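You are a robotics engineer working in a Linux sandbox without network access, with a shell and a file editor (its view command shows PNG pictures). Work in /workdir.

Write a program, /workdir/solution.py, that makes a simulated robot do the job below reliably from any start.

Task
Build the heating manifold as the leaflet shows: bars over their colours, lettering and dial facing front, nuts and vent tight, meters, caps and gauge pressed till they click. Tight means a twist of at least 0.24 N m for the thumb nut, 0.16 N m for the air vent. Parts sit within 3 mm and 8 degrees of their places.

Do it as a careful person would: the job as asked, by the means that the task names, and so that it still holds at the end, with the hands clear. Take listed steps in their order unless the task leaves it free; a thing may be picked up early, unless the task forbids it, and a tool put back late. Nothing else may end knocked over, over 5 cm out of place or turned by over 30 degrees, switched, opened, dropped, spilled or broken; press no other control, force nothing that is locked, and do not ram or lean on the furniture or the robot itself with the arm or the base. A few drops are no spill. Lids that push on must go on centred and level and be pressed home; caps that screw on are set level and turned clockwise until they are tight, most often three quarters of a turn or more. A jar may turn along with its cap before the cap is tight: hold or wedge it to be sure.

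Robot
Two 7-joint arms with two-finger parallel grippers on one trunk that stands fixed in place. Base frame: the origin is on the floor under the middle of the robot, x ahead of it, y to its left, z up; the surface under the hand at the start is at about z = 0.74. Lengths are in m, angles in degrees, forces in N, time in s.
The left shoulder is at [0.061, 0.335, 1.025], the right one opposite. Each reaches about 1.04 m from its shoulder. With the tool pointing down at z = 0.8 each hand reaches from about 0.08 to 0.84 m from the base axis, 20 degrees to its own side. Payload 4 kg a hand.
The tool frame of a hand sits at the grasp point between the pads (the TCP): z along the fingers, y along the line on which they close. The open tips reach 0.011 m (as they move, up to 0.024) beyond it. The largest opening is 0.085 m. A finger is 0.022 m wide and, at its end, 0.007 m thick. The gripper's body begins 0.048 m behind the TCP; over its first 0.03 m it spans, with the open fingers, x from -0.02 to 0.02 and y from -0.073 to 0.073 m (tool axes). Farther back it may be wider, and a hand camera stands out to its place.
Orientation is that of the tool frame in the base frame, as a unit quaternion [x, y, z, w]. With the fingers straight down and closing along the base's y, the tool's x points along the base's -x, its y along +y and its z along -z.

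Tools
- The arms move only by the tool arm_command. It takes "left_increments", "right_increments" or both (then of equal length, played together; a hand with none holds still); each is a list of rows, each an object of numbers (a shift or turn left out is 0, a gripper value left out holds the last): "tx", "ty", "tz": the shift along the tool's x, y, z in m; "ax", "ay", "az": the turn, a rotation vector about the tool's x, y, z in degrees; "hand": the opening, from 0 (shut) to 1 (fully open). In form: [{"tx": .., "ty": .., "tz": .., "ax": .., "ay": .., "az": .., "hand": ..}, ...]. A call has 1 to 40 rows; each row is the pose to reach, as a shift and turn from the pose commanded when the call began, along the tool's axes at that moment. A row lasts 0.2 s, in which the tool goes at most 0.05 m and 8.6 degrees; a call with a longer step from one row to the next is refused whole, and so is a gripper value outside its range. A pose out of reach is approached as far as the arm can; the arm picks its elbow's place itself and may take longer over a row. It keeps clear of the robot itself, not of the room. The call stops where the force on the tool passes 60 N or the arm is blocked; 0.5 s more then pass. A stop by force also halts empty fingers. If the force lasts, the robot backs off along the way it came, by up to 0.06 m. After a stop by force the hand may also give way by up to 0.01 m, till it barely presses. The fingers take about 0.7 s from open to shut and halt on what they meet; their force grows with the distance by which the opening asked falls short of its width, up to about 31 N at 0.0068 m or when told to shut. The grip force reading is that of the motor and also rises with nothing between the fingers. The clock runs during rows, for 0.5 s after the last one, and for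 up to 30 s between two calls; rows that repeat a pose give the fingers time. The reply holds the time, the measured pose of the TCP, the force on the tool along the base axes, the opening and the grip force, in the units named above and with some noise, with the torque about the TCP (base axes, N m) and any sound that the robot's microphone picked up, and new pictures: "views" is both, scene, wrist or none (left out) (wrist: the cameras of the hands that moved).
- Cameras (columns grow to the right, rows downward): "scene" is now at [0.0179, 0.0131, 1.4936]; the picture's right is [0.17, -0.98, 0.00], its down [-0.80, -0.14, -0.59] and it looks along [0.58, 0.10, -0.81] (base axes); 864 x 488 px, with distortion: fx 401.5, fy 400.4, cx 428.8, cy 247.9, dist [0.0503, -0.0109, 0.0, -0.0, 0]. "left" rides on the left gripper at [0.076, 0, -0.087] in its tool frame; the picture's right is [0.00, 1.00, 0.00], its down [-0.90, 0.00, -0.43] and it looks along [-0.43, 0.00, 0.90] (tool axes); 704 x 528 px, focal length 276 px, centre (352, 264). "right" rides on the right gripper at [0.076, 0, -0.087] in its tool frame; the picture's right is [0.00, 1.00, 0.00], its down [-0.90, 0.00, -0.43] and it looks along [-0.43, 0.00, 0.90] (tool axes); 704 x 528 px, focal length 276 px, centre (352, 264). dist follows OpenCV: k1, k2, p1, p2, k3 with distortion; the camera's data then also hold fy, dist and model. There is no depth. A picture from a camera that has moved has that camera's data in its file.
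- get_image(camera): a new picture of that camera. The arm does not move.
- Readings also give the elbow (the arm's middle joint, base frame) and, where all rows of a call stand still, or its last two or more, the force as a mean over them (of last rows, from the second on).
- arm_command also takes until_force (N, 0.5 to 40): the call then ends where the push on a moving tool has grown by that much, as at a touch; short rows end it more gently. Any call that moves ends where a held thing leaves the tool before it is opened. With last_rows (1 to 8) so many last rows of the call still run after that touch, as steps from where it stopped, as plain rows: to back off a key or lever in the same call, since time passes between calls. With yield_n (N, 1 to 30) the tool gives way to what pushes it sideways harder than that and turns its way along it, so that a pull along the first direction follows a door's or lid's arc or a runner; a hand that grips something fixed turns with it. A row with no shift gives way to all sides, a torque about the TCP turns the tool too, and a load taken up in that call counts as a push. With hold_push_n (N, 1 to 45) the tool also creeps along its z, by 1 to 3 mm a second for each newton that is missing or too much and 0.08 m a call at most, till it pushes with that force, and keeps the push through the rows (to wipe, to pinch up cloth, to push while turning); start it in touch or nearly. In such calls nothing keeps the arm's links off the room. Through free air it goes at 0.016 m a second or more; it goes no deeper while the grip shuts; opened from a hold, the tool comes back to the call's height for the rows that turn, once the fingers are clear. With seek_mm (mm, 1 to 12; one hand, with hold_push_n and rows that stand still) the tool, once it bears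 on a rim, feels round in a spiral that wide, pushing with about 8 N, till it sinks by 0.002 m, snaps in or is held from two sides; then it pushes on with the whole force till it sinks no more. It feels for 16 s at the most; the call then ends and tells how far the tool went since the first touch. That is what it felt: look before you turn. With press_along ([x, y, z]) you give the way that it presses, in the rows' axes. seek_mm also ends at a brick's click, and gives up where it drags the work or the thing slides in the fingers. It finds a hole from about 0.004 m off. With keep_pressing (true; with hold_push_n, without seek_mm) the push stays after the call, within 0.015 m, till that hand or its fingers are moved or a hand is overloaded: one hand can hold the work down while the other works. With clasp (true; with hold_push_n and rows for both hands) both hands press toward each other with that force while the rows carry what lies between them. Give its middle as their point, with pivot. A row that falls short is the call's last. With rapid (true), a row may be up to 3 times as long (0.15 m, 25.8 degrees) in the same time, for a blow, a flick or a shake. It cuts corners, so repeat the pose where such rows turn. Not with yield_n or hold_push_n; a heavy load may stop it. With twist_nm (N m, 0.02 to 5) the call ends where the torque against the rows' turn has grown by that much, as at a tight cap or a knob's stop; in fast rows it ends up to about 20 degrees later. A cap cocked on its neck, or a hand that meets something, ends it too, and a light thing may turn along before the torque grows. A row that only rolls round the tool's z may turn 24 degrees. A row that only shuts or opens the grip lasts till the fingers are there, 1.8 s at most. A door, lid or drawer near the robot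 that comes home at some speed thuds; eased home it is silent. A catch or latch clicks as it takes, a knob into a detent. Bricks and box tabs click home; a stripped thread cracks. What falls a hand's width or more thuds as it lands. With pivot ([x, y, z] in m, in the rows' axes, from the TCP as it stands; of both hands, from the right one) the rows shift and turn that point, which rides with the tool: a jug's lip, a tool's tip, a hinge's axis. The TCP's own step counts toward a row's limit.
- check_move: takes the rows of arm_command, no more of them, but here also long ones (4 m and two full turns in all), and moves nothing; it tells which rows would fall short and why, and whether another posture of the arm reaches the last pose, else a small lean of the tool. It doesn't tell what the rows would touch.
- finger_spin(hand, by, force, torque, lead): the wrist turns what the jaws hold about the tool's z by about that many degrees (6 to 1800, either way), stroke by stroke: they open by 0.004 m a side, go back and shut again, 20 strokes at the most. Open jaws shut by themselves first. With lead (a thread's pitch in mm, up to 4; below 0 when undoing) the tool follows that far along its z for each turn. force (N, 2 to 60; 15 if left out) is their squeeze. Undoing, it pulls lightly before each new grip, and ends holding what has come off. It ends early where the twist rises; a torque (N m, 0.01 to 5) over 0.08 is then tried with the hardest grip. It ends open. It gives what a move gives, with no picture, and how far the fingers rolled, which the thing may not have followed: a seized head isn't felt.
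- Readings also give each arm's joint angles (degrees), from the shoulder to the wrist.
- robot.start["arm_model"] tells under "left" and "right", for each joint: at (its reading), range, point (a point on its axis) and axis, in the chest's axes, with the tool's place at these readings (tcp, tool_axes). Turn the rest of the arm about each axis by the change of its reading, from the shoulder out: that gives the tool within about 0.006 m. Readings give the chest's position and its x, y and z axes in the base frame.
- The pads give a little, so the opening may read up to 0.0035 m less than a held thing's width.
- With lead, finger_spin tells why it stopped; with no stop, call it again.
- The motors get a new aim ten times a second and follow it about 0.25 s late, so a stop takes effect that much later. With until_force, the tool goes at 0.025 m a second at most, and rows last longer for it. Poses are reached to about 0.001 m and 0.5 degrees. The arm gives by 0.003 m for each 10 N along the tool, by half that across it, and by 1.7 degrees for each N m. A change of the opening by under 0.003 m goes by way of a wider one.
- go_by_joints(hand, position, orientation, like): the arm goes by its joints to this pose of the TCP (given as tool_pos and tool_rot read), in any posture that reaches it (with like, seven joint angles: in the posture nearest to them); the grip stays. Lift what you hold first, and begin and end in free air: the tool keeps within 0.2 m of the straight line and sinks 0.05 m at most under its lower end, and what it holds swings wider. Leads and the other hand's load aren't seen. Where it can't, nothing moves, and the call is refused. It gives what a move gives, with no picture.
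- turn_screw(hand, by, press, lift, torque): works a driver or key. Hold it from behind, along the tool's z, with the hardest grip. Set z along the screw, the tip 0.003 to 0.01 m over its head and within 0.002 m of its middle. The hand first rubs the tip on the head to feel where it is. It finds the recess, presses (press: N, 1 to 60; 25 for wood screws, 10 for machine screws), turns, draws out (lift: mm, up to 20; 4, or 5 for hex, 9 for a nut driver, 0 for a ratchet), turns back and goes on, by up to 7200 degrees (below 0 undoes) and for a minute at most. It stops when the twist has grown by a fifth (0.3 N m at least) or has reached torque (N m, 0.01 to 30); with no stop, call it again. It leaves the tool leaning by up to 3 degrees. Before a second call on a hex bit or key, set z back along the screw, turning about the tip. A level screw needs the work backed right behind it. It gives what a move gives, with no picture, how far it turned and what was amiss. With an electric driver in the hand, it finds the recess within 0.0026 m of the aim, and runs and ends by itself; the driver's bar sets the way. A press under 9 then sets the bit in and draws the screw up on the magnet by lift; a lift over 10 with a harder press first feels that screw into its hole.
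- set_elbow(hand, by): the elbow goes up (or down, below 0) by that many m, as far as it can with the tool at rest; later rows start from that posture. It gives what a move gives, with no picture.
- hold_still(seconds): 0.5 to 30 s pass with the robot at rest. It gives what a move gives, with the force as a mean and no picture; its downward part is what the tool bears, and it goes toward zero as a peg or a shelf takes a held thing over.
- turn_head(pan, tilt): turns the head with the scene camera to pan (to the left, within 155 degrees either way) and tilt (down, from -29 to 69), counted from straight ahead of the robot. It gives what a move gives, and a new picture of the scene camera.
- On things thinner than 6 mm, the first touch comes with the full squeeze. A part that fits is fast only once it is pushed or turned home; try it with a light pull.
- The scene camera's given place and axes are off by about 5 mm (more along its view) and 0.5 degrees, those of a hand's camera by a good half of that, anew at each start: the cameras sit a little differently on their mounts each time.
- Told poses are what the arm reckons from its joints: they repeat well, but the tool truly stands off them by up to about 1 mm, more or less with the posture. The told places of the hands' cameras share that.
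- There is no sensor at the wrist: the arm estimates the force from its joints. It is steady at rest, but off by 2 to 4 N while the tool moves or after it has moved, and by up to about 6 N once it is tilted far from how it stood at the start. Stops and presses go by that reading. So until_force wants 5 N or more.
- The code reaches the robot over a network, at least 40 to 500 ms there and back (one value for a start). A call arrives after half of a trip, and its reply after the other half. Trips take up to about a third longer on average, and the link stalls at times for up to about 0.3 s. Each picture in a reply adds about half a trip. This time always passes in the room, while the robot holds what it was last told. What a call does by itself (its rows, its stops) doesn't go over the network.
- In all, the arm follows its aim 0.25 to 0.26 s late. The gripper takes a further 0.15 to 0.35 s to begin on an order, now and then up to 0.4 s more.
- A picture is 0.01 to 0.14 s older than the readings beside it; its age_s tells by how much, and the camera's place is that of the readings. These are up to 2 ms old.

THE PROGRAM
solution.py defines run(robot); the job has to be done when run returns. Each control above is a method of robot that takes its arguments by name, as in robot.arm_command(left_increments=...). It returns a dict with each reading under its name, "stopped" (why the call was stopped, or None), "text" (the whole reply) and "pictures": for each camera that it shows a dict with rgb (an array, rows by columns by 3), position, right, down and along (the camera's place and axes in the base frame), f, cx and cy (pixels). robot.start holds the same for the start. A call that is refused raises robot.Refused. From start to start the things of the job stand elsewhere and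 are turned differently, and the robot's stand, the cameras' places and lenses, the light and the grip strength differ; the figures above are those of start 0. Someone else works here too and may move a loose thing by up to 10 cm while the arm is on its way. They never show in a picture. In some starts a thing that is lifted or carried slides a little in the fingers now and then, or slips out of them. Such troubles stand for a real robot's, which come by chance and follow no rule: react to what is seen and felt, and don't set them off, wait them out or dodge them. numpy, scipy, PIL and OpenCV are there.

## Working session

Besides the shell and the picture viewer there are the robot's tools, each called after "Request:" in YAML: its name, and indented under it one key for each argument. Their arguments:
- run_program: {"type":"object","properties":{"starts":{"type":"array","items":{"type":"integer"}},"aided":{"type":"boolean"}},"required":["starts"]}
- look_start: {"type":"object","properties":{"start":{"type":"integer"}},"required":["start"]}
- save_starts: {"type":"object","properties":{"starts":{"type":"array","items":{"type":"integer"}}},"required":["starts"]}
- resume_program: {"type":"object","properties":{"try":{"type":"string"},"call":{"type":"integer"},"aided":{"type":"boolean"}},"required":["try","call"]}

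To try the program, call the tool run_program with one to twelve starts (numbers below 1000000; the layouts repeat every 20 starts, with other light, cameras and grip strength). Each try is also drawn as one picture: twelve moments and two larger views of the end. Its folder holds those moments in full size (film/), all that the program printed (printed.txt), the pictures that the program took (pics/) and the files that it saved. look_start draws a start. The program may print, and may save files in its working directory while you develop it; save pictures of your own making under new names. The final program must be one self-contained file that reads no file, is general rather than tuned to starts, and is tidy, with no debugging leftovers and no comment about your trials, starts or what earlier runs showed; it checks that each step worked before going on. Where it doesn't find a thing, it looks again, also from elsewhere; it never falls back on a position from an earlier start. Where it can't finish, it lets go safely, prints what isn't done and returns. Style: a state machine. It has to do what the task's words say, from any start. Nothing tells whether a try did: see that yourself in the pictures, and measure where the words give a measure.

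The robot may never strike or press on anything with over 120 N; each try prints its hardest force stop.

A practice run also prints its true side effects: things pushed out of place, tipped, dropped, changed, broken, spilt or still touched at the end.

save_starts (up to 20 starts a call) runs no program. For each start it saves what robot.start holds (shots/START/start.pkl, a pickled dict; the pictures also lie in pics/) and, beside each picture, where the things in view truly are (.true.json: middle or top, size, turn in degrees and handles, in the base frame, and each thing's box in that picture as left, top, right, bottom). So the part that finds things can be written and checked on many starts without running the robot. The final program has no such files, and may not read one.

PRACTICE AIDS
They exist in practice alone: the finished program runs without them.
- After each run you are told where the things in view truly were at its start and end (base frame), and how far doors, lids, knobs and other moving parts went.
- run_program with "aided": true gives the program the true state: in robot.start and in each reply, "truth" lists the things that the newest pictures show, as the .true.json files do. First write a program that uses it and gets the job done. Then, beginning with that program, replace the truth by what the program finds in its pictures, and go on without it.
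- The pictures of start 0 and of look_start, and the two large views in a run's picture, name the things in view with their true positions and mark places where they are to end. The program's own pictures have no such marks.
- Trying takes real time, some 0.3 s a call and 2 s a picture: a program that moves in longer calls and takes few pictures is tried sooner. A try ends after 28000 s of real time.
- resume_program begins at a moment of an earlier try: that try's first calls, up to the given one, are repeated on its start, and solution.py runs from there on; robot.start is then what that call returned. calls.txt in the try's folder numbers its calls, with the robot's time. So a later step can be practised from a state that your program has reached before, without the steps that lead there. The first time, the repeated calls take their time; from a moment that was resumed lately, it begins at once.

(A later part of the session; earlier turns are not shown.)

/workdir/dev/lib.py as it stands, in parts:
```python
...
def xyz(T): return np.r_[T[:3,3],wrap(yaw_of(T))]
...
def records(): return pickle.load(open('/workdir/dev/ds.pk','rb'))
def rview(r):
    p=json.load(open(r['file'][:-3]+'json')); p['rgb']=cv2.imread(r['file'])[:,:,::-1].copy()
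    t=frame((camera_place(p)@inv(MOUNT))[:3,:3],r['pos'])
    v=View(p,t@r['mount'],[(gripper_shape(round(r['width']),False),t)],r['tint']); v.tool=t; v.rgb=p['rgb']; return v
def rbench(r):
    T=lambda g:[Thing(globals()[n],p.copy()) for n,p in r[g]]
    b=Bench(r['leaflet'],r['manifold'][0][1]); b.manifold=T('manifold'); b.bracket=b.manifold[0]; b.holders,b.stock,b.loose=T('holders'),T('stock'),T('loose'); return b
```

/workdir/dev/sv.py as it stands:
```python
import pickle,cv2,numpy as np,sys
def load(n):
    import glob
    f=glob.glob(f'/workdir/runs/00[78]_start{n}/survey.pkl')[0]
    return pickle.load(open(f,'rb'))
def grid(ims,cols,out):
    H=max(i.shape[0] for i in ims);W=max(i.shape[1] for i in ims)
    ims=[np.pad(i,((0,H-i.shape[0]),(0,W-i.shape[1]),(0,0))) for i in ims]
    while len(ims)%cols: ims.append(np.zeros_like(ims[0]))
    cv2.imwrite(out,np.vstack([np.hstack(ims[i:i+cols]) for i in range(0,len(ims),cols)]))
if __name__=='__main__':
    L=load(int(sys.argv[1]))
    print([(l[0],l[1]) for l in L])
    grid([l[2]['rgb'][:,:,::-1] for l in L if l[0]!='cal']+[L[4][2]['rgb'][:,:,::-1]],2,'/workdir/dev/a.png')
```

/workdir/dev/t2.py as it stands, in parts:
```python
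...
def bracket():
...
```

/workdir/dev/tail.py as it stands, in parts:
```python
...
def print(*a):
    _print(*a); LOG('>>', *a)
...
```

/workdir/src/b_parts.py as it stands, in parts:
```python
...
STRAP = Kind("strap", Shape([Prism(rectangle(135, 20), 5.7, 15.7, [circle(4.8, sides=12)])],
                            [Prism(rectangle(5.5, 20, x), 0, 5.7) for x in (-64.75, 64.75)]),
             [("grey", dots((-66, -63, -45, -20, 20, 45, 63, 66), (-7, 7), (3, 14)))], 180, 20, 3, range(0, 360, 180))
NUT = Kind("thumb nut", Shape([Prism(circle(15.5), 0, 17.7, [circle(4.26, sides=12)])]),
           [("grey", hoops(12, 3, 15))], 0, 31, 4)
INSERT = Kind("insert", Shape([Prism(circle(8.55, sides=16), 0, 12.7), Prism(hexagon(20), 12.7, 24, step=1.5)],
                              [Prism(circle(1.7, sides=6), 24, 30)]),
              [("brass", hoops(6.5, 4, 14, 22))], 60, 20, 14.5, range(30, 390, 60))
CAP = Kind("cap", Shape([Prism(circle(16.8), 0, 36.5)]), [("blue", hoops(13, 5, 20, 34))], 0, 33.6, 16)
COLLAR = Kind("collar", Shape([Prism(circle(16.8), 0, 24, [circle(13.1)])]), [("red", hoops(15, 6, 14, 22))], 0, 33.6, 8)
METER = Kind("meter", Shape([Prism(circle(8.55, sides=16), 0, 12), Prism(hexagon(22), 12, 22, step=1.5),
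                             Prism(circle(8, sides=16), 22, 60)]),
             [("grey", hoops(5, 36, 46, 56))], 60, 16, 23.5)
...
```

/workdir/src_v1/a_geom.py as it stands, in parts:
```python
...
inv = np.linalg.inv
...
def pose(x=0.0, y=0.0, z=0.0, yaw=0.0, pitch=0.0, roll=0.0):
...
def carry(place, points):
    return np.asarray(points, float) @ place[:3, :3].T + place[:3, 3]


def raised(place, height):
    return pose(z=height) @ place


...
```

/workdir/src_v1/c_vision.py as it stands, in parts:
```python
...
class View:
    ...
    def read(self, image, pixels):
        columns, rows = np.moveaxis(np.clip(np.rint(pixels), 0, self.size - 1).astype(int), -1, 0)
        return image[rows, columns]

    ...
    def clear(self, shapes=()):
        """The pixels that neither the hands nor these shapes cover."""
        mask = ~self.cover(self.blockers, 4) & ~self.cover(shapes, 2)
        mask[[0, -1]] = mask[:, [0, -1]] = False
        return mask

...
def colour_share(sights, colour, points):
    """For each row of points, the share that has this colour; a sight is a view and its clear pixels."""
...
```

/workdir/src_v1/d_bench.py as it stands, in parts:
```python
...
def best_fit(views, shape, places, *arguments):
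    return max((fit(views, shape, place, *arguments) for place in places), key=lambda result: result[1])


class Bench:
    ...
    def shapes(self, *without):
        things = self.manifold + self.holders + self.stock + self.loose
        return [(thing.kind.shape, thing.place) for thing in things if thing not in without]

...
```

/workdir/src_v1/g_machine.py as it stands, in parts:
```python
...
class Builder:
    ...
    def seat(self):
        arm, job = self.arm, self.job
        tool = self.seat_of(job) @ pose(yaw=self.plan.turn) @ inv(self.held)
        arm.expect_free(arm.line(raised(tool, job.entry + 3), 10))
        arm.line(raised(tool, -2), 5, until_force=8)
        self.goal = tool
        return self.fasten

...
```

```bash
cd /workdir; cat > dev/t12.py <<'E'
exec(open('/workdir/dev/lib.py').read())
import collections
R=[r for r in records() if r['state']=='release']
S=collections.defaultdict(list)
def check(v,b,kind,seat):
    starts=[seat@pose(yaw=y) for y in ((0,20,40) if kind.repeat==60 else (0,))]
    pl,q=best_fit([v],kind.shape,starts,(2,2,3,8*bool(kind.repeat)),(6,4,3,2,1.5,1.5),b.shapes())
    c,pts=kind.paint[0]
    sh=colour_share([(v,v.clear())],c,carry(pl,pts))
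    return np.r_[xyz(inv(seat)@pl)[:3],q,sh]
for r in R:
    v=rview(r); b=rbench(r); t=b.manifold.pop(); kind=t.kind
    a=check(v,b,kind,t.place); S[kind.name,'there'].append(a)
    if abs(a[:3]).max()>2 or a[3]<0.5: print(r['run'],r['call'],r['job'],a)
    if kind in (INSERT,CAP,METER,COLLAR) and not r['job'].endswith('3'):
        d=b.bracket.place[:3,0]*50; S[kind.name,'absent'].append(check(v,b,kind,pose(*d)@t.place))
    if kind in (STRAP,NUT) and r['job'].endswith('1'):
        d=b.bracket.place[:3,0]*250; S[kind.name,'absent'].append(check(v,b,kind,pose(*d)@t.place))
    if kind is STRAP: S[NUT.name,'absent2'].append(check(v,b,NUT,raised(t.place,23)))
for k in sorted(S):
    a=np.array(S[k]); print(k,len(a),'med',np.median(a,0),'q %.2f-%.2f'%(a[:,3].min(),a[:,3].max()),'sh %.2f-%.2f'%(a[:,4].min(),a[:,4].max()))
E
python3 dev/t12.py; grep -h -B3 "shut on nothing" runs/012_*/log.txt | cut -c1-150
```

```text
012_start10 66 strap 2 [-0.72  0.23 -0.13  0.34  0.69]
012_start10 94 thumb nut 2 [-0.48  0.83  3.57  0.6   1.  ]
012_start10 107 insert 1 [-0.01 -1.54  0.13  0.36  0.96]
012_start10 179 air vent [ 0.03 -0.77  2.23  0.68  0.83]
012_start10 191 meter 1 [-0.24 -0.71 -2.05  0.76  0.42]
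012_start10 261 gauge [-2.12  0.29  0.89  0.48  0.89]
012_start5 107 insert 1 [-0.54  0.53 -2.18  0.93  1.  ]
012_start6 119 insert 2 [ 0.13  1.37 -2.04  0.89  0.92]
('air vent', 'there') 1 med [ 0.03 -0.77  2.23  0.68  0.83] q 0.68-0.68 sh 0.83-0.83
('blue bar', 'there') 10 med [-0.02  0.12 -0.67  0.92  0.67] q 0.89-0.95 sh 0.61-0.73
('cap', 'absent') 4 med [ 0.62 -1.66 -0.58  0.31  0.29] q 0.22-0.42 sh 0.04-0.33
('cap', 'there') 5 med [ 0.35  0.1  -0.98  0.61  1.  ] q 0.57-0.72 sh 1.00-1.00
('collar', 'absent') 2 med [ 0.38 -1.64 -0.08  0.45  0.42] q 0.43-0.47 sh 0.38-0.46
('collar', 'there') 3 med [-0.33 -0.21 -1.93  0.63  0.67] q 0.62-0.63 sh 0.62-0.71
('gauge', 'there') 1 med [-2.12  0.29  0.89  0.48  0.89] q 0.48-0.48 sh 0.89-0.89
('insert', 'absent') 8 med [ 2.3  -0.18 -2.74  0.59  0.17] q 0.49-0.71 sh 0.00-0.42
('insert', 'there') 11 med [-0.1  -0.34 -1.06  0.81  0.96] q 0.36-0.93 sh 0.92-1.00
('meter', 'absent') 2 med [-0.2   1.25 -2.87  0.44  0.04] q 0.43-0.45 sh 0.00-0.08
('meter', 'there') 3 med [-0.24  0.09 -1.2   0.68  0.54] q 0.68-0.76 sh 0.42-0.75
('red bar', 'there') 10 med [-0.39  0.35 -0.21  0.89  0.66] q 0.87-0.92 sh 0.53-0.74
('strap', 'absent') 8 med [-0.  0.  0.  0.  0.] q 0.00-0.33 sh 0.00-0.21
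('strap', 'there') 15 med [-0.24  0.   -0.52  0.95  1.  ] q 0.34-0.97 sh 0.69-1.00
('thumb nut', 'absent') 7 med [0. 0. 0. 0. 0.] q 0.00-0.15 sh 0.00-1.00
('thumb nut', 'absent2') 15 med [-0.21 -0.01  0.05  0.29  0.75] q 0.19-0.35 sh 0.62-1.00
('thumb nut', 'there') 14 med [-0.13  0.14 -0.17  0.74  0.91] q 0.60-0.86 sh 0.81-1.00
   #89 t428 arm_co l n6 {'until_force': 8} -> [632.1, -167.5, 858.8] w32.0 F[-0.6, 0.7, 0.6] j3,7 -5,1 @ 6 (left hand): TOUCH  
[89] fasten thumb nut 2
   #90 t434 arm_co l n5 {'hold_push_n': 12, 'seek_mm': 4, 'press_along': [-0.18, -0.0, 0.98]} -> [631.7, -167.2, 858.7] w32.0 F[-0.3, -1.7, 0.3] j3,7 
   #91 t483 finger l n0 {'by': 1800, 'force': 20, 'torque': 0.34, 'lead': 1.25} -> [628.3, -165.7, 871.6] w0.0 F[-0.9, -1.2, 0.5] j3,7 -7,33 the grip 
```

```bash
cd /workdir; for s in 3 4 5 6 7 8 9 10 11 12; do echo -n "$s: "; awk '/^\[/{st=$2" "$3" "$4} / T /{l=$0; sub(/^ *T /,"",l); split(l,a,"["); split(a[2],b,", "); n=a[1]; if (b[3]<765 || n ~ /bracket/ || (n ~ /bar/ && b[3]<782)) {c[n]++; lim=(n ~ /strap|nut/)?2:(n ~ /bracket|bar/)?1:3; if (c[n]>lim) printf "%s (%s); ", l, st}}' runs/012_start$s/log.txt; echo; done | cut -c1-330
```

```text
3: 
4: 
5: 
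6: 
7: 
8: 
9: 
10: red manifold bar [790, 291, 780, -90, 2] (grasp red bar); 
11: clamp strap [454, 395, 750, -66, 90] (grasp strap 2); 
12: red manifold bar [798, 319, 781, -90, 3] (grasp red bar); 
```

```bash
cd /workdir; ls shots | tr '\n' ' '; python3 - <<'E'
import cv2,json,numpy as np,glob
ims=[]
for s in range(20):
    f=f'shots/{s}/pics/000_scene'
    im=cv2.imread(f+'.png'); T=json.load(open(f+'.true.json'))['things']
    m=[t for t in T if 'meter' in t['name']]
    if not m: m=[t for t in T if 'bracket' in t['name']]
    b=m[-1]['box']; cx,cy=(b[0]+b[2])//2+25,(b[1]+b[3])//2+10
    c=np.pad(im,((80,80),(80,80),(0,0)))[cy+80-45:cy+80+45,cx+80-75:cx+80+75]
    c=cv2.resize(c,None,fx=2,fy=2,interpolation=cv2.INTER_CUBIC); cv2.putText(c,str(s),(3,16),0,0.6,(0,255,255),2); ims.append(c)
cv2.imwrite('pics/m.png',np.vstack([np.hstack(ims[i:i+5]) for i in range(0,20,5)]))
E
```

```text
0 1 10 11 12 13 14 15 16 17 18 19 2 3 4 5 6 7 8 9 Traceback (most recent call last):
  File "<stdin>", line 8, in <module>
KeyError: 'box'
```

View /workdir/pics/m.png

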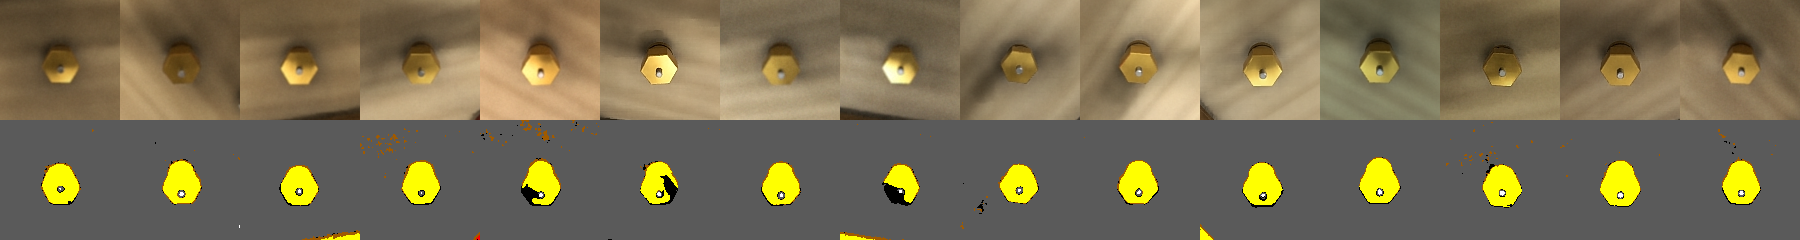

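```bash
cd /workdir && ls && wc -l src/* && cat src/a_* src/b_*
```

```text
dev
pics
runs
shots
solution.py
src
src_v1
start0
  166 src/a_geom.py
  132 src/b_parts.py
  177 src/c_vision.py
  119 src/d_bench.py
  168 src/e_arm.py
   96 src/f_plan.py
  210 src/g_machine.py
 1068 total
import copy
import itertools
from dataclasses import dataclass
from functools import lru_cache

import cv2
import numpy as np
from scipy.spatial.transform import Rotation

# ----------------------------------------------------------------------------
# Poses. Lengths are in mm and angles in degrees; a pose is a 4 x 4 matrix.
# ----------------------------------------------------------------------------

inv = np.linalg.inv
norm = np.linalg.norm


def pose(x=0.0, y=0.0, z=0.0, yaw=0.0, pitch=0.0, roll=0.0):
    a, b, c = np.radians([yaw, pitch, roll])
    ca, sa, cb, sb, cc, sc = np.cos(a), np.sin(a), np.cos(b), np.sin(b), np.cos(c), np.sin(c)
    return np.array([[ca * cb, ca * sb * sc - sa * cc, ca * sb * cc + sa * sc, x],
                     [sa * cb, sa * sb * sc + ca * cc, sa * sb * cc - ca * sc, y],
                     [-sb, cb * sc, cb * cc, z],
                     [0.0, 0.0, 0.0, 1.0]])


def frame(matrix, position):
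    result = np.eye(4)
    result[:3, :3] = matrix
    result[:3, 3] = position
    return result


def carry(place, points):
    return np.asarray(points, float) @ place[:3, :3].T + place[:3, 3]


def raised(place, height):
    return pose(z=height) @ place


def wrap(angle):
    return (angle + 180.0) % 360.0 - 180.0


def heading(vector):
    return np.degrees(np.arctan2(vector[1], vector[0]))


def yaw_of(place):
    return heading(place[:2, 1]) - 90.0


def tilt_of(place):
    return np.degrees(np.arccos(np.clip(place[2, 2], -1.0, 1.0)))


def apart(a, b):
    """Level distance between two poses."""
    return norm(a[:2, 3] - b[:2, 3])


# ----------------------------------------------------------------------------
# Shapes: unions of convex prisms, for edge matching, hiding and clearance.
# ----------------------------------------------------------------------------

def circle(radius, x=0.0, y=0.0, sides=24, first=0.0):
    angles = np.radians(first + np.arange(sides) * 360.0 / sides)
    return np.c_[x + radius * np.cos(angles), y + radius * np.sin(angles)]


def hexagon(across, x=0.0, y=0.0, first=0.0):
    return circle(across / np.sqrt(3.0), x, y, 6, first)


def rectangle(length, width, x=0.0, y=0.0):
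    return np.array([[-1, -1], [1, -1], [1, 1], [-1, 1]]) * [length / 2, width / 2] + [x, y]


ALONG_X = frame([[0, 0, 1], [1, 0, 0], [0, 1, 0]], 0)   # outline in (y, z), drawn along x
ALONG_Y = frame([[1, 0, 0], [0, 0, -1], [0, 1, 0]], 0)  # outline in (x, z), drawn along -y


class Prism:
    """An outline drawn from `low` to `high`; `marks` are further outlines on its top."""

    def __init__(self, outline, low, high, marks=(), place=np.eye(4), step=2.5):
        outline = cv2.convexHull(np.float32(outline))[:, 0].astype(float)
        count = len(outline)
        sides = np.roll(outline, -1, 0) - outline
        normals = np.c_[sides[:, 1], -sides[:, 0], np.zeros(count)] / norm(sides, axis=1)[:, None]
        offsets = np.r_[(normals[:, :2] * outline).sum(1), high, -low]
        self.normals = np.r_[normals, [[0, 0, 1], [0, 0, -1]]] @ place[:3, :3].T
        self.offsets = offsets + self.normals @ place[:3, 3]
        self.corners = carry(place, [(*p, z) for p in outline for z in (low, high)])
        top, bottom = count, count + 1
        lines = []
        for i, (a, b) in enumerate(zip(outline, np.roll(outline, -1, 0))):
            lines += [((*a, high), (*b, high), i, top, True), ((*a, low), (*b, low), i, bottom, True),
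                      ((*a, low), (*a, high), i, (i - 1) % count, count <= 6)]
        for mark in marks:
            lines += [((*a, high), (*b, high), top, top, True) for a, b in zip(mark, np.roll(mark, -1, 0))]
        points, tangents, faces, creases = [], [], [], []
        for a, b, one, other, crease in lines:
            run = np.subtract(b, a)
            pieces = max(1, round(norm(run) / step))
            points.append(a + run * ((np.arange(pieces) + 0.5) / pieces)[:, None])
            tangents += [run / norm(run)] * pieces
            faces += [(one, other)] * pieces
            creases += [crease] * pieces
        self.points = carry(place, np.vstack(points))
        self.tangents = np.array(tangents) @ place[:3, :3].T
        self.faces, self.creases = np.array(faces), np.array(creases)

    def moved(self, place):
        other = copy.copy(self)
        other.normals = self.normals @ place[:3, :3].T
        other.offsets = self.offsets + other.normals @ place[:3, 3]
        other.corners, other.points = carry(place, self.corners), carry(place, self.points)
        other.tangents = self.tangents @ place[:3, :3].T
        return other


class Shape:
    """`drawn` prisms give edges to match; `plain` ones only hide things and take up room."""

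    def __init__(self, drawn, plain=()):
        self.drawn, self.plain = list(drawn), list(plain)
        self.prisms = prisms = self.drawn + self.plain
        self.normals = np.vstack([p.normals for p in prisms])
        self.offsets = np.concatenate([p.offsets for p in prisms])
        self.firsts = np.cumsum([0] + [len(p.offsets) for p in prisms[:-1]])
        self.corners = np.vstack([p.corners for p in prisms])
        self.skin = np.vstack([self.corners] + [p.points for p in prisms])
        self.radius = norm(self.corners, axis=1).max()

    def joined(self, other, place):
        return Shape(self.drawn + [p.moved(place) for p in other.drawn],
                     self.plain + [p.moved(place) for p in other.plain])

    def edges(self, eye):
        """Points and directions of the edges that show from `eye`."""
        points, tangents = [], []
        for prism in self.drawn:
            front = (prism.normals @ eye > prism.offsets)[prism.faces]
            shown = (front[:, 0] ^ front[:, 1]) | (prism.creases & front.all(1))
            points.append(prism.points[shown])
            tangents.append(prism.tangents[shown])
        points, tangents = np.vstack(points), np.vstack(tangents)
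        free = ~self.hides(eye, points, -0.15)
        return points[free], tangents[free]

    def hides(self, eye, points, margin):
        """Which of the points the shape, grown by `margin`, hides from `eye`."""
        slope = (points - eye) @ self.normals.T
        slope[slope == 0] = 1e-9
        share = (self.offsets + margin - self.normals @ eye) / slope
        enter = np.maximum.reduceat(np.where(slope < 0, share, 0.0), self.firsts, 1)
        leave = np.minimum.reduceat(np.where(slope > 0, share, 1.0), self.firsts, 1)
        return (np.maximum(enter, 0.0) < np.minimum(leave, 1.0)).any(1)

    def gap(self, points):
        """A lower bound of each point's distance from the shape; below 0 inside."""
        return np.maximum.reduceat(points @ self.normals.T - self.offsets, self.firsts, 1).min(1)


# ----------------------------------------------------------------------------
# The kit, its surroundings and the gripper. A thing's origin is the middle of its underside.
# ----------------------------------------------------------------------------

BENCH_Z = 740.0
ROW_Y = 45.0             # the bars lie this far before and behind the bracket's middle
STUD_X = 125.0
PORT_X = (-78.0, -28.0, 22.0, 76.0)
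CRADLE_Z = 42.0          # the bars' underside above the bench
STAND_Z = 28.0           # the same on their stand
RACK_Z = 5.0             # floor of the rack's holes
RACK_HOLES = [(x, y) for y in (32, -32) for x in (-90, -30, 30, 90)]


@dataclass(eq=False)
class Kind:
    name: str
    shape: Shape
    paint: list             # colours, each with points that show it
    repeat: float = 0.0     # it looks the same after this turn; 0 for a round thing
    width: float = 0.0      # between the fingers
    tip: float = 0.0        # height of the finger tips
    grips: range = range(0, 360, 15)   # yaws of the hand


@dataclass(eq=False)
class Thing:
    kind: Kind
    place: np.ndarray


def dots(xs, ys, zs):
    return np.array(list(itertools.product(xs, ys, zs)), float)


def hoops(radius, *heights):
    return np.array([(x, y, z) for z in heights for x, y in circle(radius, sides=8)])


def bracket_kind():
    stripes = [rectangle(220.3, 40.3, 0, side * ROW_Y) for side in (1, -1)]
    prisms = [Prism(rectangle(298.5, 162.8), 2.5, 12, stripes, step=4)]
    for x in (STUD_X, -STUD_X):
        prisms += [Prism(circle(3.8, x, sides=12), 67.5, 97.7), Prism(hexagon(13.8, x, first=30), 12, 67.5)]
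        for y in (ROW_Y, -ROW_Y):
            outlines = [rectangle(45.8, 28, y, 26)]
            post = np.array([(16.5, 12), (22.9, 12), (22.9, 60), (19.9, 60), (16.5, 50)])
            outlines += [post * [side, 1] + [y, 0] for side in (1, -1)]
            prisms += [Prism(outline, x - 8.9, x + 8.9, place=ALONG_X, step=4) for outline in outlines]
    along = np.linspace(-106, 106, 8)
    around = np.r_[dots(along, (-88, 88), [6]), dots((-157, 157), (-75, 75), [6]), dots((-157, 157), (-75, 75), [0])]
    paint = [("blue", dots(along, (29, 61), [12])), ("red", dots(along, (-29, -61), [12])),
             ("grey", np.r_[dots(along, (-20, 20), [12]), dots((-144, -115, 115, 144), (-76, -45, 45, 76), [12])]),
             ("bench", around)]
    return Kind("bracket", Shape(prisms), paint, 360)


def bar_kind(colour):
    prisms = [Prism(rectangle(272, 31.2), 0, 30.8, step=5)]
    for x, (outer, inner) in zip(PORT_X, [(12.9, 9.25)] * 3 + [(11.25, 6.8)]):
        prisms.append(Prism(circle(outer, x), 30.8, 43.3, [circle(inner, x)]))
    for side in (1, -1):
        prisms.append(Prism(circle(20, 0, 15.8, 16), *sorted((side * 136, side * 145.4)), place=ALONG_X, step=6))
    shape = Shape(prisms, [Prism(rectangle(312, 26), 3, 28, step=8), Prism(rectangle(116, 16, -28), -20, 0, step=8)])
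    paint = [(colour, dots((-130, -115, -100, -53, -3, 49, 100, 115, 130), (-11, 11), (6, 26))),
             ("brass", dots((-148, -141, 141, 148), (-9, 9), [20]))]
    return Kind(colour + " bar", shape, paint, 360, 32, 8, range(0, 360, 180))


def leaflet_kind():
    """The leaflet, from the middle of its foot, with the boxes and the walls that it stands among."""
    board = Prism([(0, 0), (150, 260), (150, 0)], -212, 212, place=ALONG_Y, step=12)
    room = [Prism(rectangle(200, 1400, 172), 0, 62, step=200), Prism(rectangle(100, 1400, 210), 0, 900, step=200),
            Prism(rectangle(1400, 100, -400, 675), 0, 900, step=200)]
    across = np.linspace(-205, 205, 20)
    beside = np.r_[dots([-7], across, [0]), dots((0, 10, 20, 30), (-222, 222), [0])]
    return Kind("leaflet", Shape([board], room), [("grey", dots([3], across, [5])), ("bench", beside)])


def rack_kind():
    shape = Shape([Prism(rectangle(240, 110), 0, 17, [circle(9.5, *hole) for hole in RACK_HOLES[4:7]], step=4)])
    top = dots((-113, -60, 0, 60, 113), (-48, -10, 10, 48), [17])
    around = np.r_[dots((-130, 130), (-40, 0, 40), [8]), dots((-100, -50, 0, 50), (-65, 70), [8])]
    return Kind("rack", shape, [("wood", top), ("bench", around)], 180)


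BRACKET, LEAFLET, RACK = bracket_kind(), leaflet_kind(), rack_kind()
RED_BAR, BLUE_BAR = bar_kind("red"), bar_kind("blue")
STAND = Kind("stand", Shape([], [Prism(rectangle(250, 140), 0, STAND_Z, step=8)]), [])
STRAP = Kind("strap", Shape([Prism(rectangle(135, 20), 5.7, 15.7, [circle(4.8, sides=12)])],
                            [Prism(rectangle(5.5, 20, x), 0, 5.7) for x in (-64.75, 64.75)]),
             [("grey", dots((-66, -63, -45, -20, 20, 45, 63, 66), (-7, 7), (3, 14)))], 180, 20, 3, range(0, 360, 180))
NUT = Kind("thumb nut", Shape([Prism(circle(15.5), 0, 17.7, [circle(4.26, sides=12)])]),
           [("grey", hoops(12, 3, 15))], 0, 31, 4)
INSERT = Kind("insert", Shape([Prism(circle(8.55, sides=16), 0, 12.7), Prism(hexagon(20), 12.7, 24, step=1.5)],
                              [Prism(circle(1.7, sides=6), 24, 30)]),
              [("brass", hoops(6.5, 4, 14, 22))], 60, 20, 14.5, range(30, 390, 60))
CAP = Kind("cap", Shape([Prism(circle(16.8), 0, 36.5)]), [("blue", hoops(13, 5, 20, 34))], 0, 33.6, 16)
COLLAR = Kind("collar", Shape([Prism(circle(16.8), 0, 24, [circle(13.1)])]), [("red", hoops(15, 6, 14, 22))], 0, 33.6, 8)
METER = Kind("meter", Shape([Prism(circle(8.55, sides=16), 0, 12), Prism(hexagon(22), 12, 22, step=1.5),
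                             Prism(circle(8, sides=16), 22, 60)]),
             [("grey", hoops(5, 36, 46, 56))], 60, 16, 23.5)
VENT = Kind("air vent", Shape([Prism(circle(6.3, sides=12), 0, 12), Prism(circle(14), 21, 55),
                               Prism(circle(3.6, sides=12), 55, 63.5)], [Prism(circle(10, sides=12), 12, 21)]),
            [("brass", hoops(11, 25, 38, 51))], 0, 31, 31)
GAUGE = Kind("gauge", Shape([Prism(circle(6.3, sides=12), 0, 12), Prism(circle(21.5, 0, 48), -11, 11, place=ALONG_Y)],
                            [Prism(circle(9, sides=12), 12, 28)]),
             [("grey", dots((-13, 0, 13), (-7, 7), (36, 48, 60)))], 360, 22, 38, range(0, 360, 180))


def gripper_tip(width):
    """How far the finger tips reach beyond the TCP at this opening."""
    return np.sqrt(57.15 ** 2 - (width / 2 - 5.4) ** 2) - 32.9


@lru_cache(maxsize=None)
def gripper_shape(width, whole=True):
    """The fingers and the palm; the whole of it includes the wrist and the camera."""
    tip, y = gripper_tip(width), width / 2
    prisms = [Prism(rectangle(40, 80), -100, -47, step=12)]
    if whole:
        prisms += [Prism(circle(42, sides=8), -260, -97, step=30), Prism(rectangle(36, 32, 82), -120, -81, step=12),
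                   Prism(rectangle(70, 110, 45), -220, -128, step=30)]
    for side in (1, -1):
        for half, outline in ((11, [(y, tip), (y + 7, tip), (y + 7, tip - 38), (y, tip - 38)]),
                              (8, [(y + 7, tip - 6), (y + 13, tip - 6), (y + 13, tip - 42), (y + 7, tip - 42)]),
                              (14, [(y, tip - 37), (y + 14, tip - 38), (y + 31, tip - 45), (69, tip - 100), (y, -70)]),
                              (19.5, [(y + 1, tip - 44), (y + 12, tip - 44), (22, -85), (6, -85)])):
            prisms.append(Prism(np.array(outline) * [side, 1], -half, half, place=ALONG_X, step=8))
    return Shape([], prisms)
```

```bash
cd /workdir && cat src/c_* src/d_*
```

```text
# ----------------------------------------------------------------------------
# Pictures: finding things by their colours and fitting shapes to their edges
# ----------------------------------------------------------------------------

def camera_place(picture):
    axes = Rotation.from_matrix(np.array([picture["right"], picture["down"], picture["along"]]).T)
    return frame(axes.as_matrix(), 1000 * np.array(picture["position"]))


class View:
    """A picture, the place of its camera, and the shapes that stand in the way, each with its pose."""

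    def __init__(self, picture, place, blockers=(), bench_tint=None):
        self.place, self.blockers = place, list(blockers)
        self.focal = np.array([picture["f"], picture.get("fy", picture["f"])])
        self.centre = np.array([picture["cx"], picture["cy"]]) - 0.5
        self.dist = np.array(picture.get("dist", np.zeros(5)), float)
        rgb = np.float32(picture["rgb"])
        self.size = np.array(rgb.shape[1::-1])
        self.lab = cv2.GaussianBlur(cv2.cvtColor(rgb / 255, cv2.COLOR_RGB2Lab), (0, 0), 0.6)
        logs = np.log(cv2.GaussianBlur(rgb, (0, 0), 0.7) + 4)
        tints = logs[..., ::2] - logs[..., 1:2]
        if bench_tint is None:
            pixels, shown = self.sees(carry(inv(place), dots(range(280, 700, 10), range(-500, 500, 10), [BENCH_Z])))
            bench_tint = np.median(self.read(tints, pixels[shown]), 0)
        self.bench_tint = bench_tint
        red, blue = np.moveaxis(tints - bench_tint, 2, 0)
        self.colours = {"bench": (abs(red) < 0.07) & (abs(blue) < 0.11),
                        "wood": (red > 0.06) & (red < 0.35) & (blue < 0.0),
                        "grey": (red < 0.03) & (red > -0.3) & (blue > 0.11) & (blue < 0.5),
                        "blue": (blue > 0.5) | (red < -0.3) & (blue > 0.3),
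                        "red": (red > 0.3) & (blue > -0.2),
                        "brass": blue < -0.25}

    def read(self, image, pixels):
        columns, rows = np.moveaxis(np.clip(np.rint(pixels), 0, self.size - 1).astype(int), -1, 0)
        return image[rows, columns]

    def pixels(self, points):
        """Pixels of points given in the camera's frame."""
        flat = points[..., :2] / np.maximum(points[..., 2:], 1.0)
        if self.dist.any():
            r2 = np.minimum((flat ** 2).sum(-1, keepdims=True), 4.0)
            flat = flat * (1 + r2 * (self.dist[0] + r2 * (self.dist[1] + r2 * self.dist[4])))
        return self.centre + self.focal * flat

    def project(self, points):
        return self.pixels(carry(inv(self.place), points))

    def sees(self, points, blockers=()):
        """Pixels of points given in the camera's frame, and which of them are in plain sight."""
        pixels = self.pixels(points)
        shown = (points[:, 2] > 10) & (pixels > 3).all(1) & (pixels < self.size - 4).all(1)
        for shape, place in self.blockers + list(blockers):
            relative = inv(place) @ self.place
            shown[shown] = ~shape.hides(relative[:3, 3], carry(relative, points[shown]), 1.0)
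        return pixels, shown

    def cover(self, shapes, grown=0):
        """The pixels that the shapes cover, grown by so many pixels."""
        mask = np.zeros(self.size[::-1], np.uint8)
        for shape, place in shapes:
            for prism in shape.prisms:
                corners = carry(inv(self.place) @ place, prism.corners)
                if corners[:, 2].min() > 5:
                    cv2.fillConvexPoly(mask, cv2.convexHull(np.int32(np.rint(self.pixels(corners)))), 1)
        return cv2.dilate(mask, cv2.getStructuringElement(cv2.MORPH_ELLIPSE, (2 * grown + 1,) * 2)) > 0

    def clear(self, shapes=()):
        """The pixels that neither the hands nor these shapes cover."""
        mask = ~self.cover(self.blockers, 4) & ~self.cover(shapes, 2)
        mask[[0, -1]] = mask[:, [0, -1]] = False
        return mask

    def outline(self, shape, relative, blockers=()):
        """The visible edge points of a shape at `relative` to the camera, their pixels and normals."""
        points, tangents = shape.edges(inv(relative)[:3, 3])
        pixels, shown = self.sees(carry(relative, points), blockers)
        points, tangents, pixels = points[shown], tangents[shown], pixels[shown]
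        run = self.pixels(carry(relative, points + 0.5 * tangents)) - pixels
        return points, pixels, run[:, ::-1] * [1, -1] / np.maximum(norm(run, axis=1), 1e-9)[:, None]

    def nearest_edges(self, pixels, normals, reach):
        """How far along each normal the picture has an edge, and how clear it is (0 to 1)."""
        steps = np.arange(-reach - 1, reach + 1.01, 0.5)
        spots = np.float32(pixels[:, None] + steps[None, :, None] * normals[:, None])
        profile = cv2.remap(self.lab, spots, None, cv2.INTER_LINEAR, borderMode=cv2.BORDER_REPLICATE)
        slope = norm(profile[:, 2:] - profile[:, :-2], axis=2)
        middle, steps = slope[:, 1:-1], steps[2:-2]
        peak = (middle >= slope[:, :-2]) & (middle >= slope[:, 2:])
        best = np.argmax(peak * middle * np.exp(-(steps / reach) ** 2), 1)
        rows = np.arange(len(best))
        a, b, c = slope[rows, best], slope[rows, best + 1], slope[rows, best + 2]
        offsets = steps[best] + 0.25 * (a - c) / np.minimum(a - 2 * b + c, -1e-6)
        return np.clip(offsets, -reach, reach), peak[rows, best] * b * b / (b * b + 9)


def align(shape, terms, spread, reaches, blockers=()):
    """Fit unknowns x so that the shape's edges lie on those of the pictures.

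    Each term is a view and a function of x that gives the shape's pose in its camera's frame.
    Returns x and the share of the edges that found a match.
    """
    x, weights = np.zeros(len(spread)), 1 / np.maximum(spread, 1e-4) ** 2
    for reach in reaches:
        slopes, offsets, clear = [], [], []
        for view, relative in terms:
            points, pixels, normals = view.outline(shape, relative(x), blockers)
            if len(points):
                offset, clearness = view.nearest_edges(pixels, normals, reach)
                shifts = [view.pixels(carry(relative(x + 0.01 * unit), points)) - pixels for unit in np.eye(len(x))]
                slopes.append((np.array(shifts) * normals).sum(2).T / 0.01)
                offsets.append(offset)
                clear.append(clearness)
        if sum(map(len, offsets)) < 12:
            return x, 0.0
        trust = np.concatenate([each * min(1, 50 / len(each)) for each in clear])
        slopes, offsets, clear = np.vstack(slopes), np.concatenate(offsets), np.concatenate(clear)
        step = np.zeros(len(x))
        for _ in range(6):
            weighted = slopes.T * (trust / (1 + ((offsets - slopes @ step) / (0.3 * reach)) ** 2))
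            step = np.linalg.solve(weighted @ slopes + np.diag(weights), weighted @ offsets - weights * x)
        x = x + step
    return x, np.mean(clear * (np.abs(offsets - slopes @ step) < 1.2))


def fit(views, shape, place, spread=(5, 5, 0, 5), reaches=(4, 3, 2, 1.5, 1.5), blockers=()):
    """The pose near `place` at which the shape matches best, and how well.

    `spread` tells how unsure x, y, z, yaw, pitch and roll are, in the shape's own axes.
    """
    terms = [(view, lambda x, start=inv(view.place) @ place: start @ pose(*x)) for view in views]
    x, quality = align(shape, terms, spread, reaches, blockers)
    return place @ pose(*x), quality


def colour_share(sights, colour, points):
    """For each row of points, the share that has this colour; a sight is a view and its clear pixels."""
    seen = hits = 0
    for view, clear in sights:
        pixels = view.project(points)
        shown = view.read(clear, pixels)
        seen, hits = seen + shown.sum(-1), hits + (shown & view.read(view.colours[colour], pixels)).sum(-1)
    return hits / np.maximum(seen, 0.6 * points.shape[-2])


def candidates(sights, kind, rests, spots, least):
    """The best poses of a kind by its colours, trying each resting pose at each spot."""
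    found = []
    for rest in rests:
        chosen, scores = spots, 0
        for number, (colour, points) in enumerate(kind.paint):
            points = carry(rest, points)
            if number == 0:
                chosen = chosen[colour_share(sights, colour, chosen[:, None] + points[::5]) > least / 2]
            scores = scores + colour_share(sights, colour, chosen[:, None] + points) / len(kind.paint)
        found += [(score, pose(*spot) @ rest) for score, spot in zip(scores, chosen) if score >= least]
    found.sort(key=lambda entry: -entry[0])
    result = []
    for _, place in found:
        if all(apart(place, other) > 0.7 * kind.shape.radius for other in result):
            result.append(place)
    return result


def stands_out(view, clear, kind, place):
    """How well the kind at this pose matches a patch of its colour with bare bench around it (0 to 1)."""
    scale = view.focal[0] / norm(place[:3, 3] - view.place[:3, 3])
    inner, outer = (view.cover([(kind.shape, place)], int(grown)) for grown in (1.5 + scale, 3 + 3.5 * scale))
    ring = outer & ~inner
    bare = (ring & clear & view.colours["bench"]).sum() / max((ring & clear).sum(), 0.5 * ring.sum(), 1)
    colour, points = kind.paint[0]
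    points = carry(place, points)[None]
    body = colour_share([(view, clear)], colour, points) + 1 - colour_share([(view, clear)], "bench", points)
    return min(bare, body[0] / 2)


# ----------------------------------------------------------------------------
# What stands on the bench
# ----------------------------------------------------------------------------

class Setback(Exception):
    """A step did not go as planned."""


SCATTERED = (STRAP, NUT, INSERT, CAP, COLLAR)
RACKED = dict(zip(RACK_HOLES[:4] + RACK_HOLES[7:], (METER, METER, METER, GAUGE, VENT)))


def turns(kind, step, z=0.0):
    return [pose(z=z, yaw=yaw) for yaw in np.arange(0, kind.repeat or 1, step)]


def grid(step):
    return dots(range(200, 1000, step), range(-750, 750, step), [BENCH_Z])


def best_fit(views, shape, places, *arguments):
    return max((fit(views, shape, place, *arguments) for place in places), key=lambda result: result[1])


class Bench:
    def __init__(self, leaflet, bracket):
        self.leaflet, self.bracket = Thing(LEAFLET, leaflet), Thing(BRACKET, bracket)
        self.manifold = [self.bracket]     # the bracket and all that is fitted to it
        self.holders = []                  # the rack and the bars' stand
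        self.stock = []                    # parts that wait in those
        self.loose = []                    # parts on the bare bench

    def shapes(self, *without):
        things = self.manifold + self.holders + self.stock + self.loose
        return [(thing.kind.shape, thing.place) for thing in things if thing not in without]

    def ceiling(self):
        return max(carry(place, shape.corners)[:, 2].max() for shape, place in self.shapes())

    def remove(self, thing):
        for group in (self.manifold, self.stock, self.loose):
            if thing in group:
                group.remove(thing)

    def floor(self, step):
        """Spots of the bench that the leaflet, the boxes and the walls leave free."""
        spots = dots(range(-600, 76, step), range(-590, 612, step), [0])
        return carry(self.leaflet.place, spots[(spots[:, 0] < -8) | (abs(spots[:, 1]) > 218)])

    def find_large(self, views, kind, z=0.0, shape=None):
        """The pose of a bar or of the rack, or None."""
        known = [(thing.kind.shape, thing.place) for thing in self.manifold]
        sights = [(view, view.clear(known + [(Shape(LEAFLET.shape.drawn), self.leaflet.place)])) for view in views]
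        for place in candidates(sights, kind, turns(kind, 5, z)[:36], self.floor(7), 0.6)[:2]:
            nearest = min(views, key=lambda view: apart(view.place, place))
            place, quality = best_fit([nearest], shape or kind.shape, [place, place @ pose(yaw=180)],
                                      (6, 6, 0, 3), (8, 6, 4, 3, 2, 1.5, 1.5), known)
            if quality > 0.55:
                return place

    def find_stock(self, views):
        """Find the bars on their stand and the rack with its parts; tells whether all were found."""
        slots = [(kind, pose(*hole, RACK_Z, 30 * (kind is METER))) for hole, kind in RACKED.items()]
        full_rack = RACK.shape
        for kind, slot in slots:
            full_rack = full_rack.joined(kind.shape, slot)
        red, blue = (self.find_large(views, kind, STAND_Z) for kind in (RED_BAR, BLUE_BAR))
        rack = self.find_large(views, RACK, shape=full_rack)
        if red is None or blue is None or rack is None:
            return False
        self.holders = [Thing(RACK, rack), Thing(STAND, pose(*(red + blue)[:2, 3] / 2, BENCH_Z, yaw_of(red)))]
        self.stock = [Thing(RED_BAR, red), Thing(BLUE_BAR, blue)] + [Thing(kind, rack @ slot) for kind, slot in slots]
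        return True

    def notice(self, view):
        """Bring the list of loose parts up to date with a picture."""
        known = self.shapes(*self.loose)
        clear = view.clear(known)
        for thing in list(self.loose):
            if colour_share([(view, clear)], "bench", carry(thing.place, thing.kind.paint[0][1])) > 0.8:
                self.loose.remove(thing)
        spots = self.floor(3)
        spots = spots[norm(spots - view.place[:3, 3], axis=1) < 520]
        busy = cv2.dilate(np.uint8(clear & ~view.colours["bench"]), np.ones((5, 5)))
        spots = spots[view.read(busy, view.project(spots + [0, 0, 15])) > 0]
        found = []
        for kind in SCATTERED:
            for place in candidates([(view, clear)], kind, turns(kind, 4 if kind is STRAP else 60), spots, 0.55)[:12]:
                whole = view.sees(carry(inv(view.place) @ place, kind.shape.corners))[1].mean() > 0.9
                if whole and stands_out(view, clear, kind, place) > 0.55:
                    starts = [place @ pose(yaw=yaw) for yaw in ((0, 20, 40) if kind is INSERT else (0,))]
                    place, quality = best_fit([view], kind.shape, starts, (3, 3, 0, 10 * bool(kind.repeat)),
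                                              (5, 4, 3, 2, 1.5), known)
                    distinct = stands_out(view, clear, kind, place)
                    if quality > 0.5 and distinct > 0.7 and quality + distinct > 1.4:
                        found.append((quality + distinct, Thing(kind, place)))
        fresh = []
        for _, thing in sorted(found, key=lambda entry: -entry[0]):
            if not any(overlap(thing, other) for other in fresh):
                fresh.append(thing)
        self.loose = [old for old in self.loose if not any(overlap(old, new) for new in fresh)] + fresh
        return fresh

    def gaps(self, shape, place, *without):
        """How far a shape at this pose stays from each thing near it."""
        gaps = [LEAFLET.shape.gap(carry(inv(self.leaflet.place) @ place, shape.skin)).min()]
        for other, where in self.shapes(*without):
            if apart(place, where) < other.radius + 170:
                relative = inv(where) @ place
                gaps.append(min(other.gap(carry(relative, shape.skin)).min(),
                                shape.gap(carry(inv(relative), other.skin)).min()))
        return np.array(gaps)


def overlap(one, other):
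    return one.kind.shape.gap(carry(inv(one.place) @ other.place, other.kind.shape.skin)).min() < 0 \
        or apart(one.place, other.place) < 15
```

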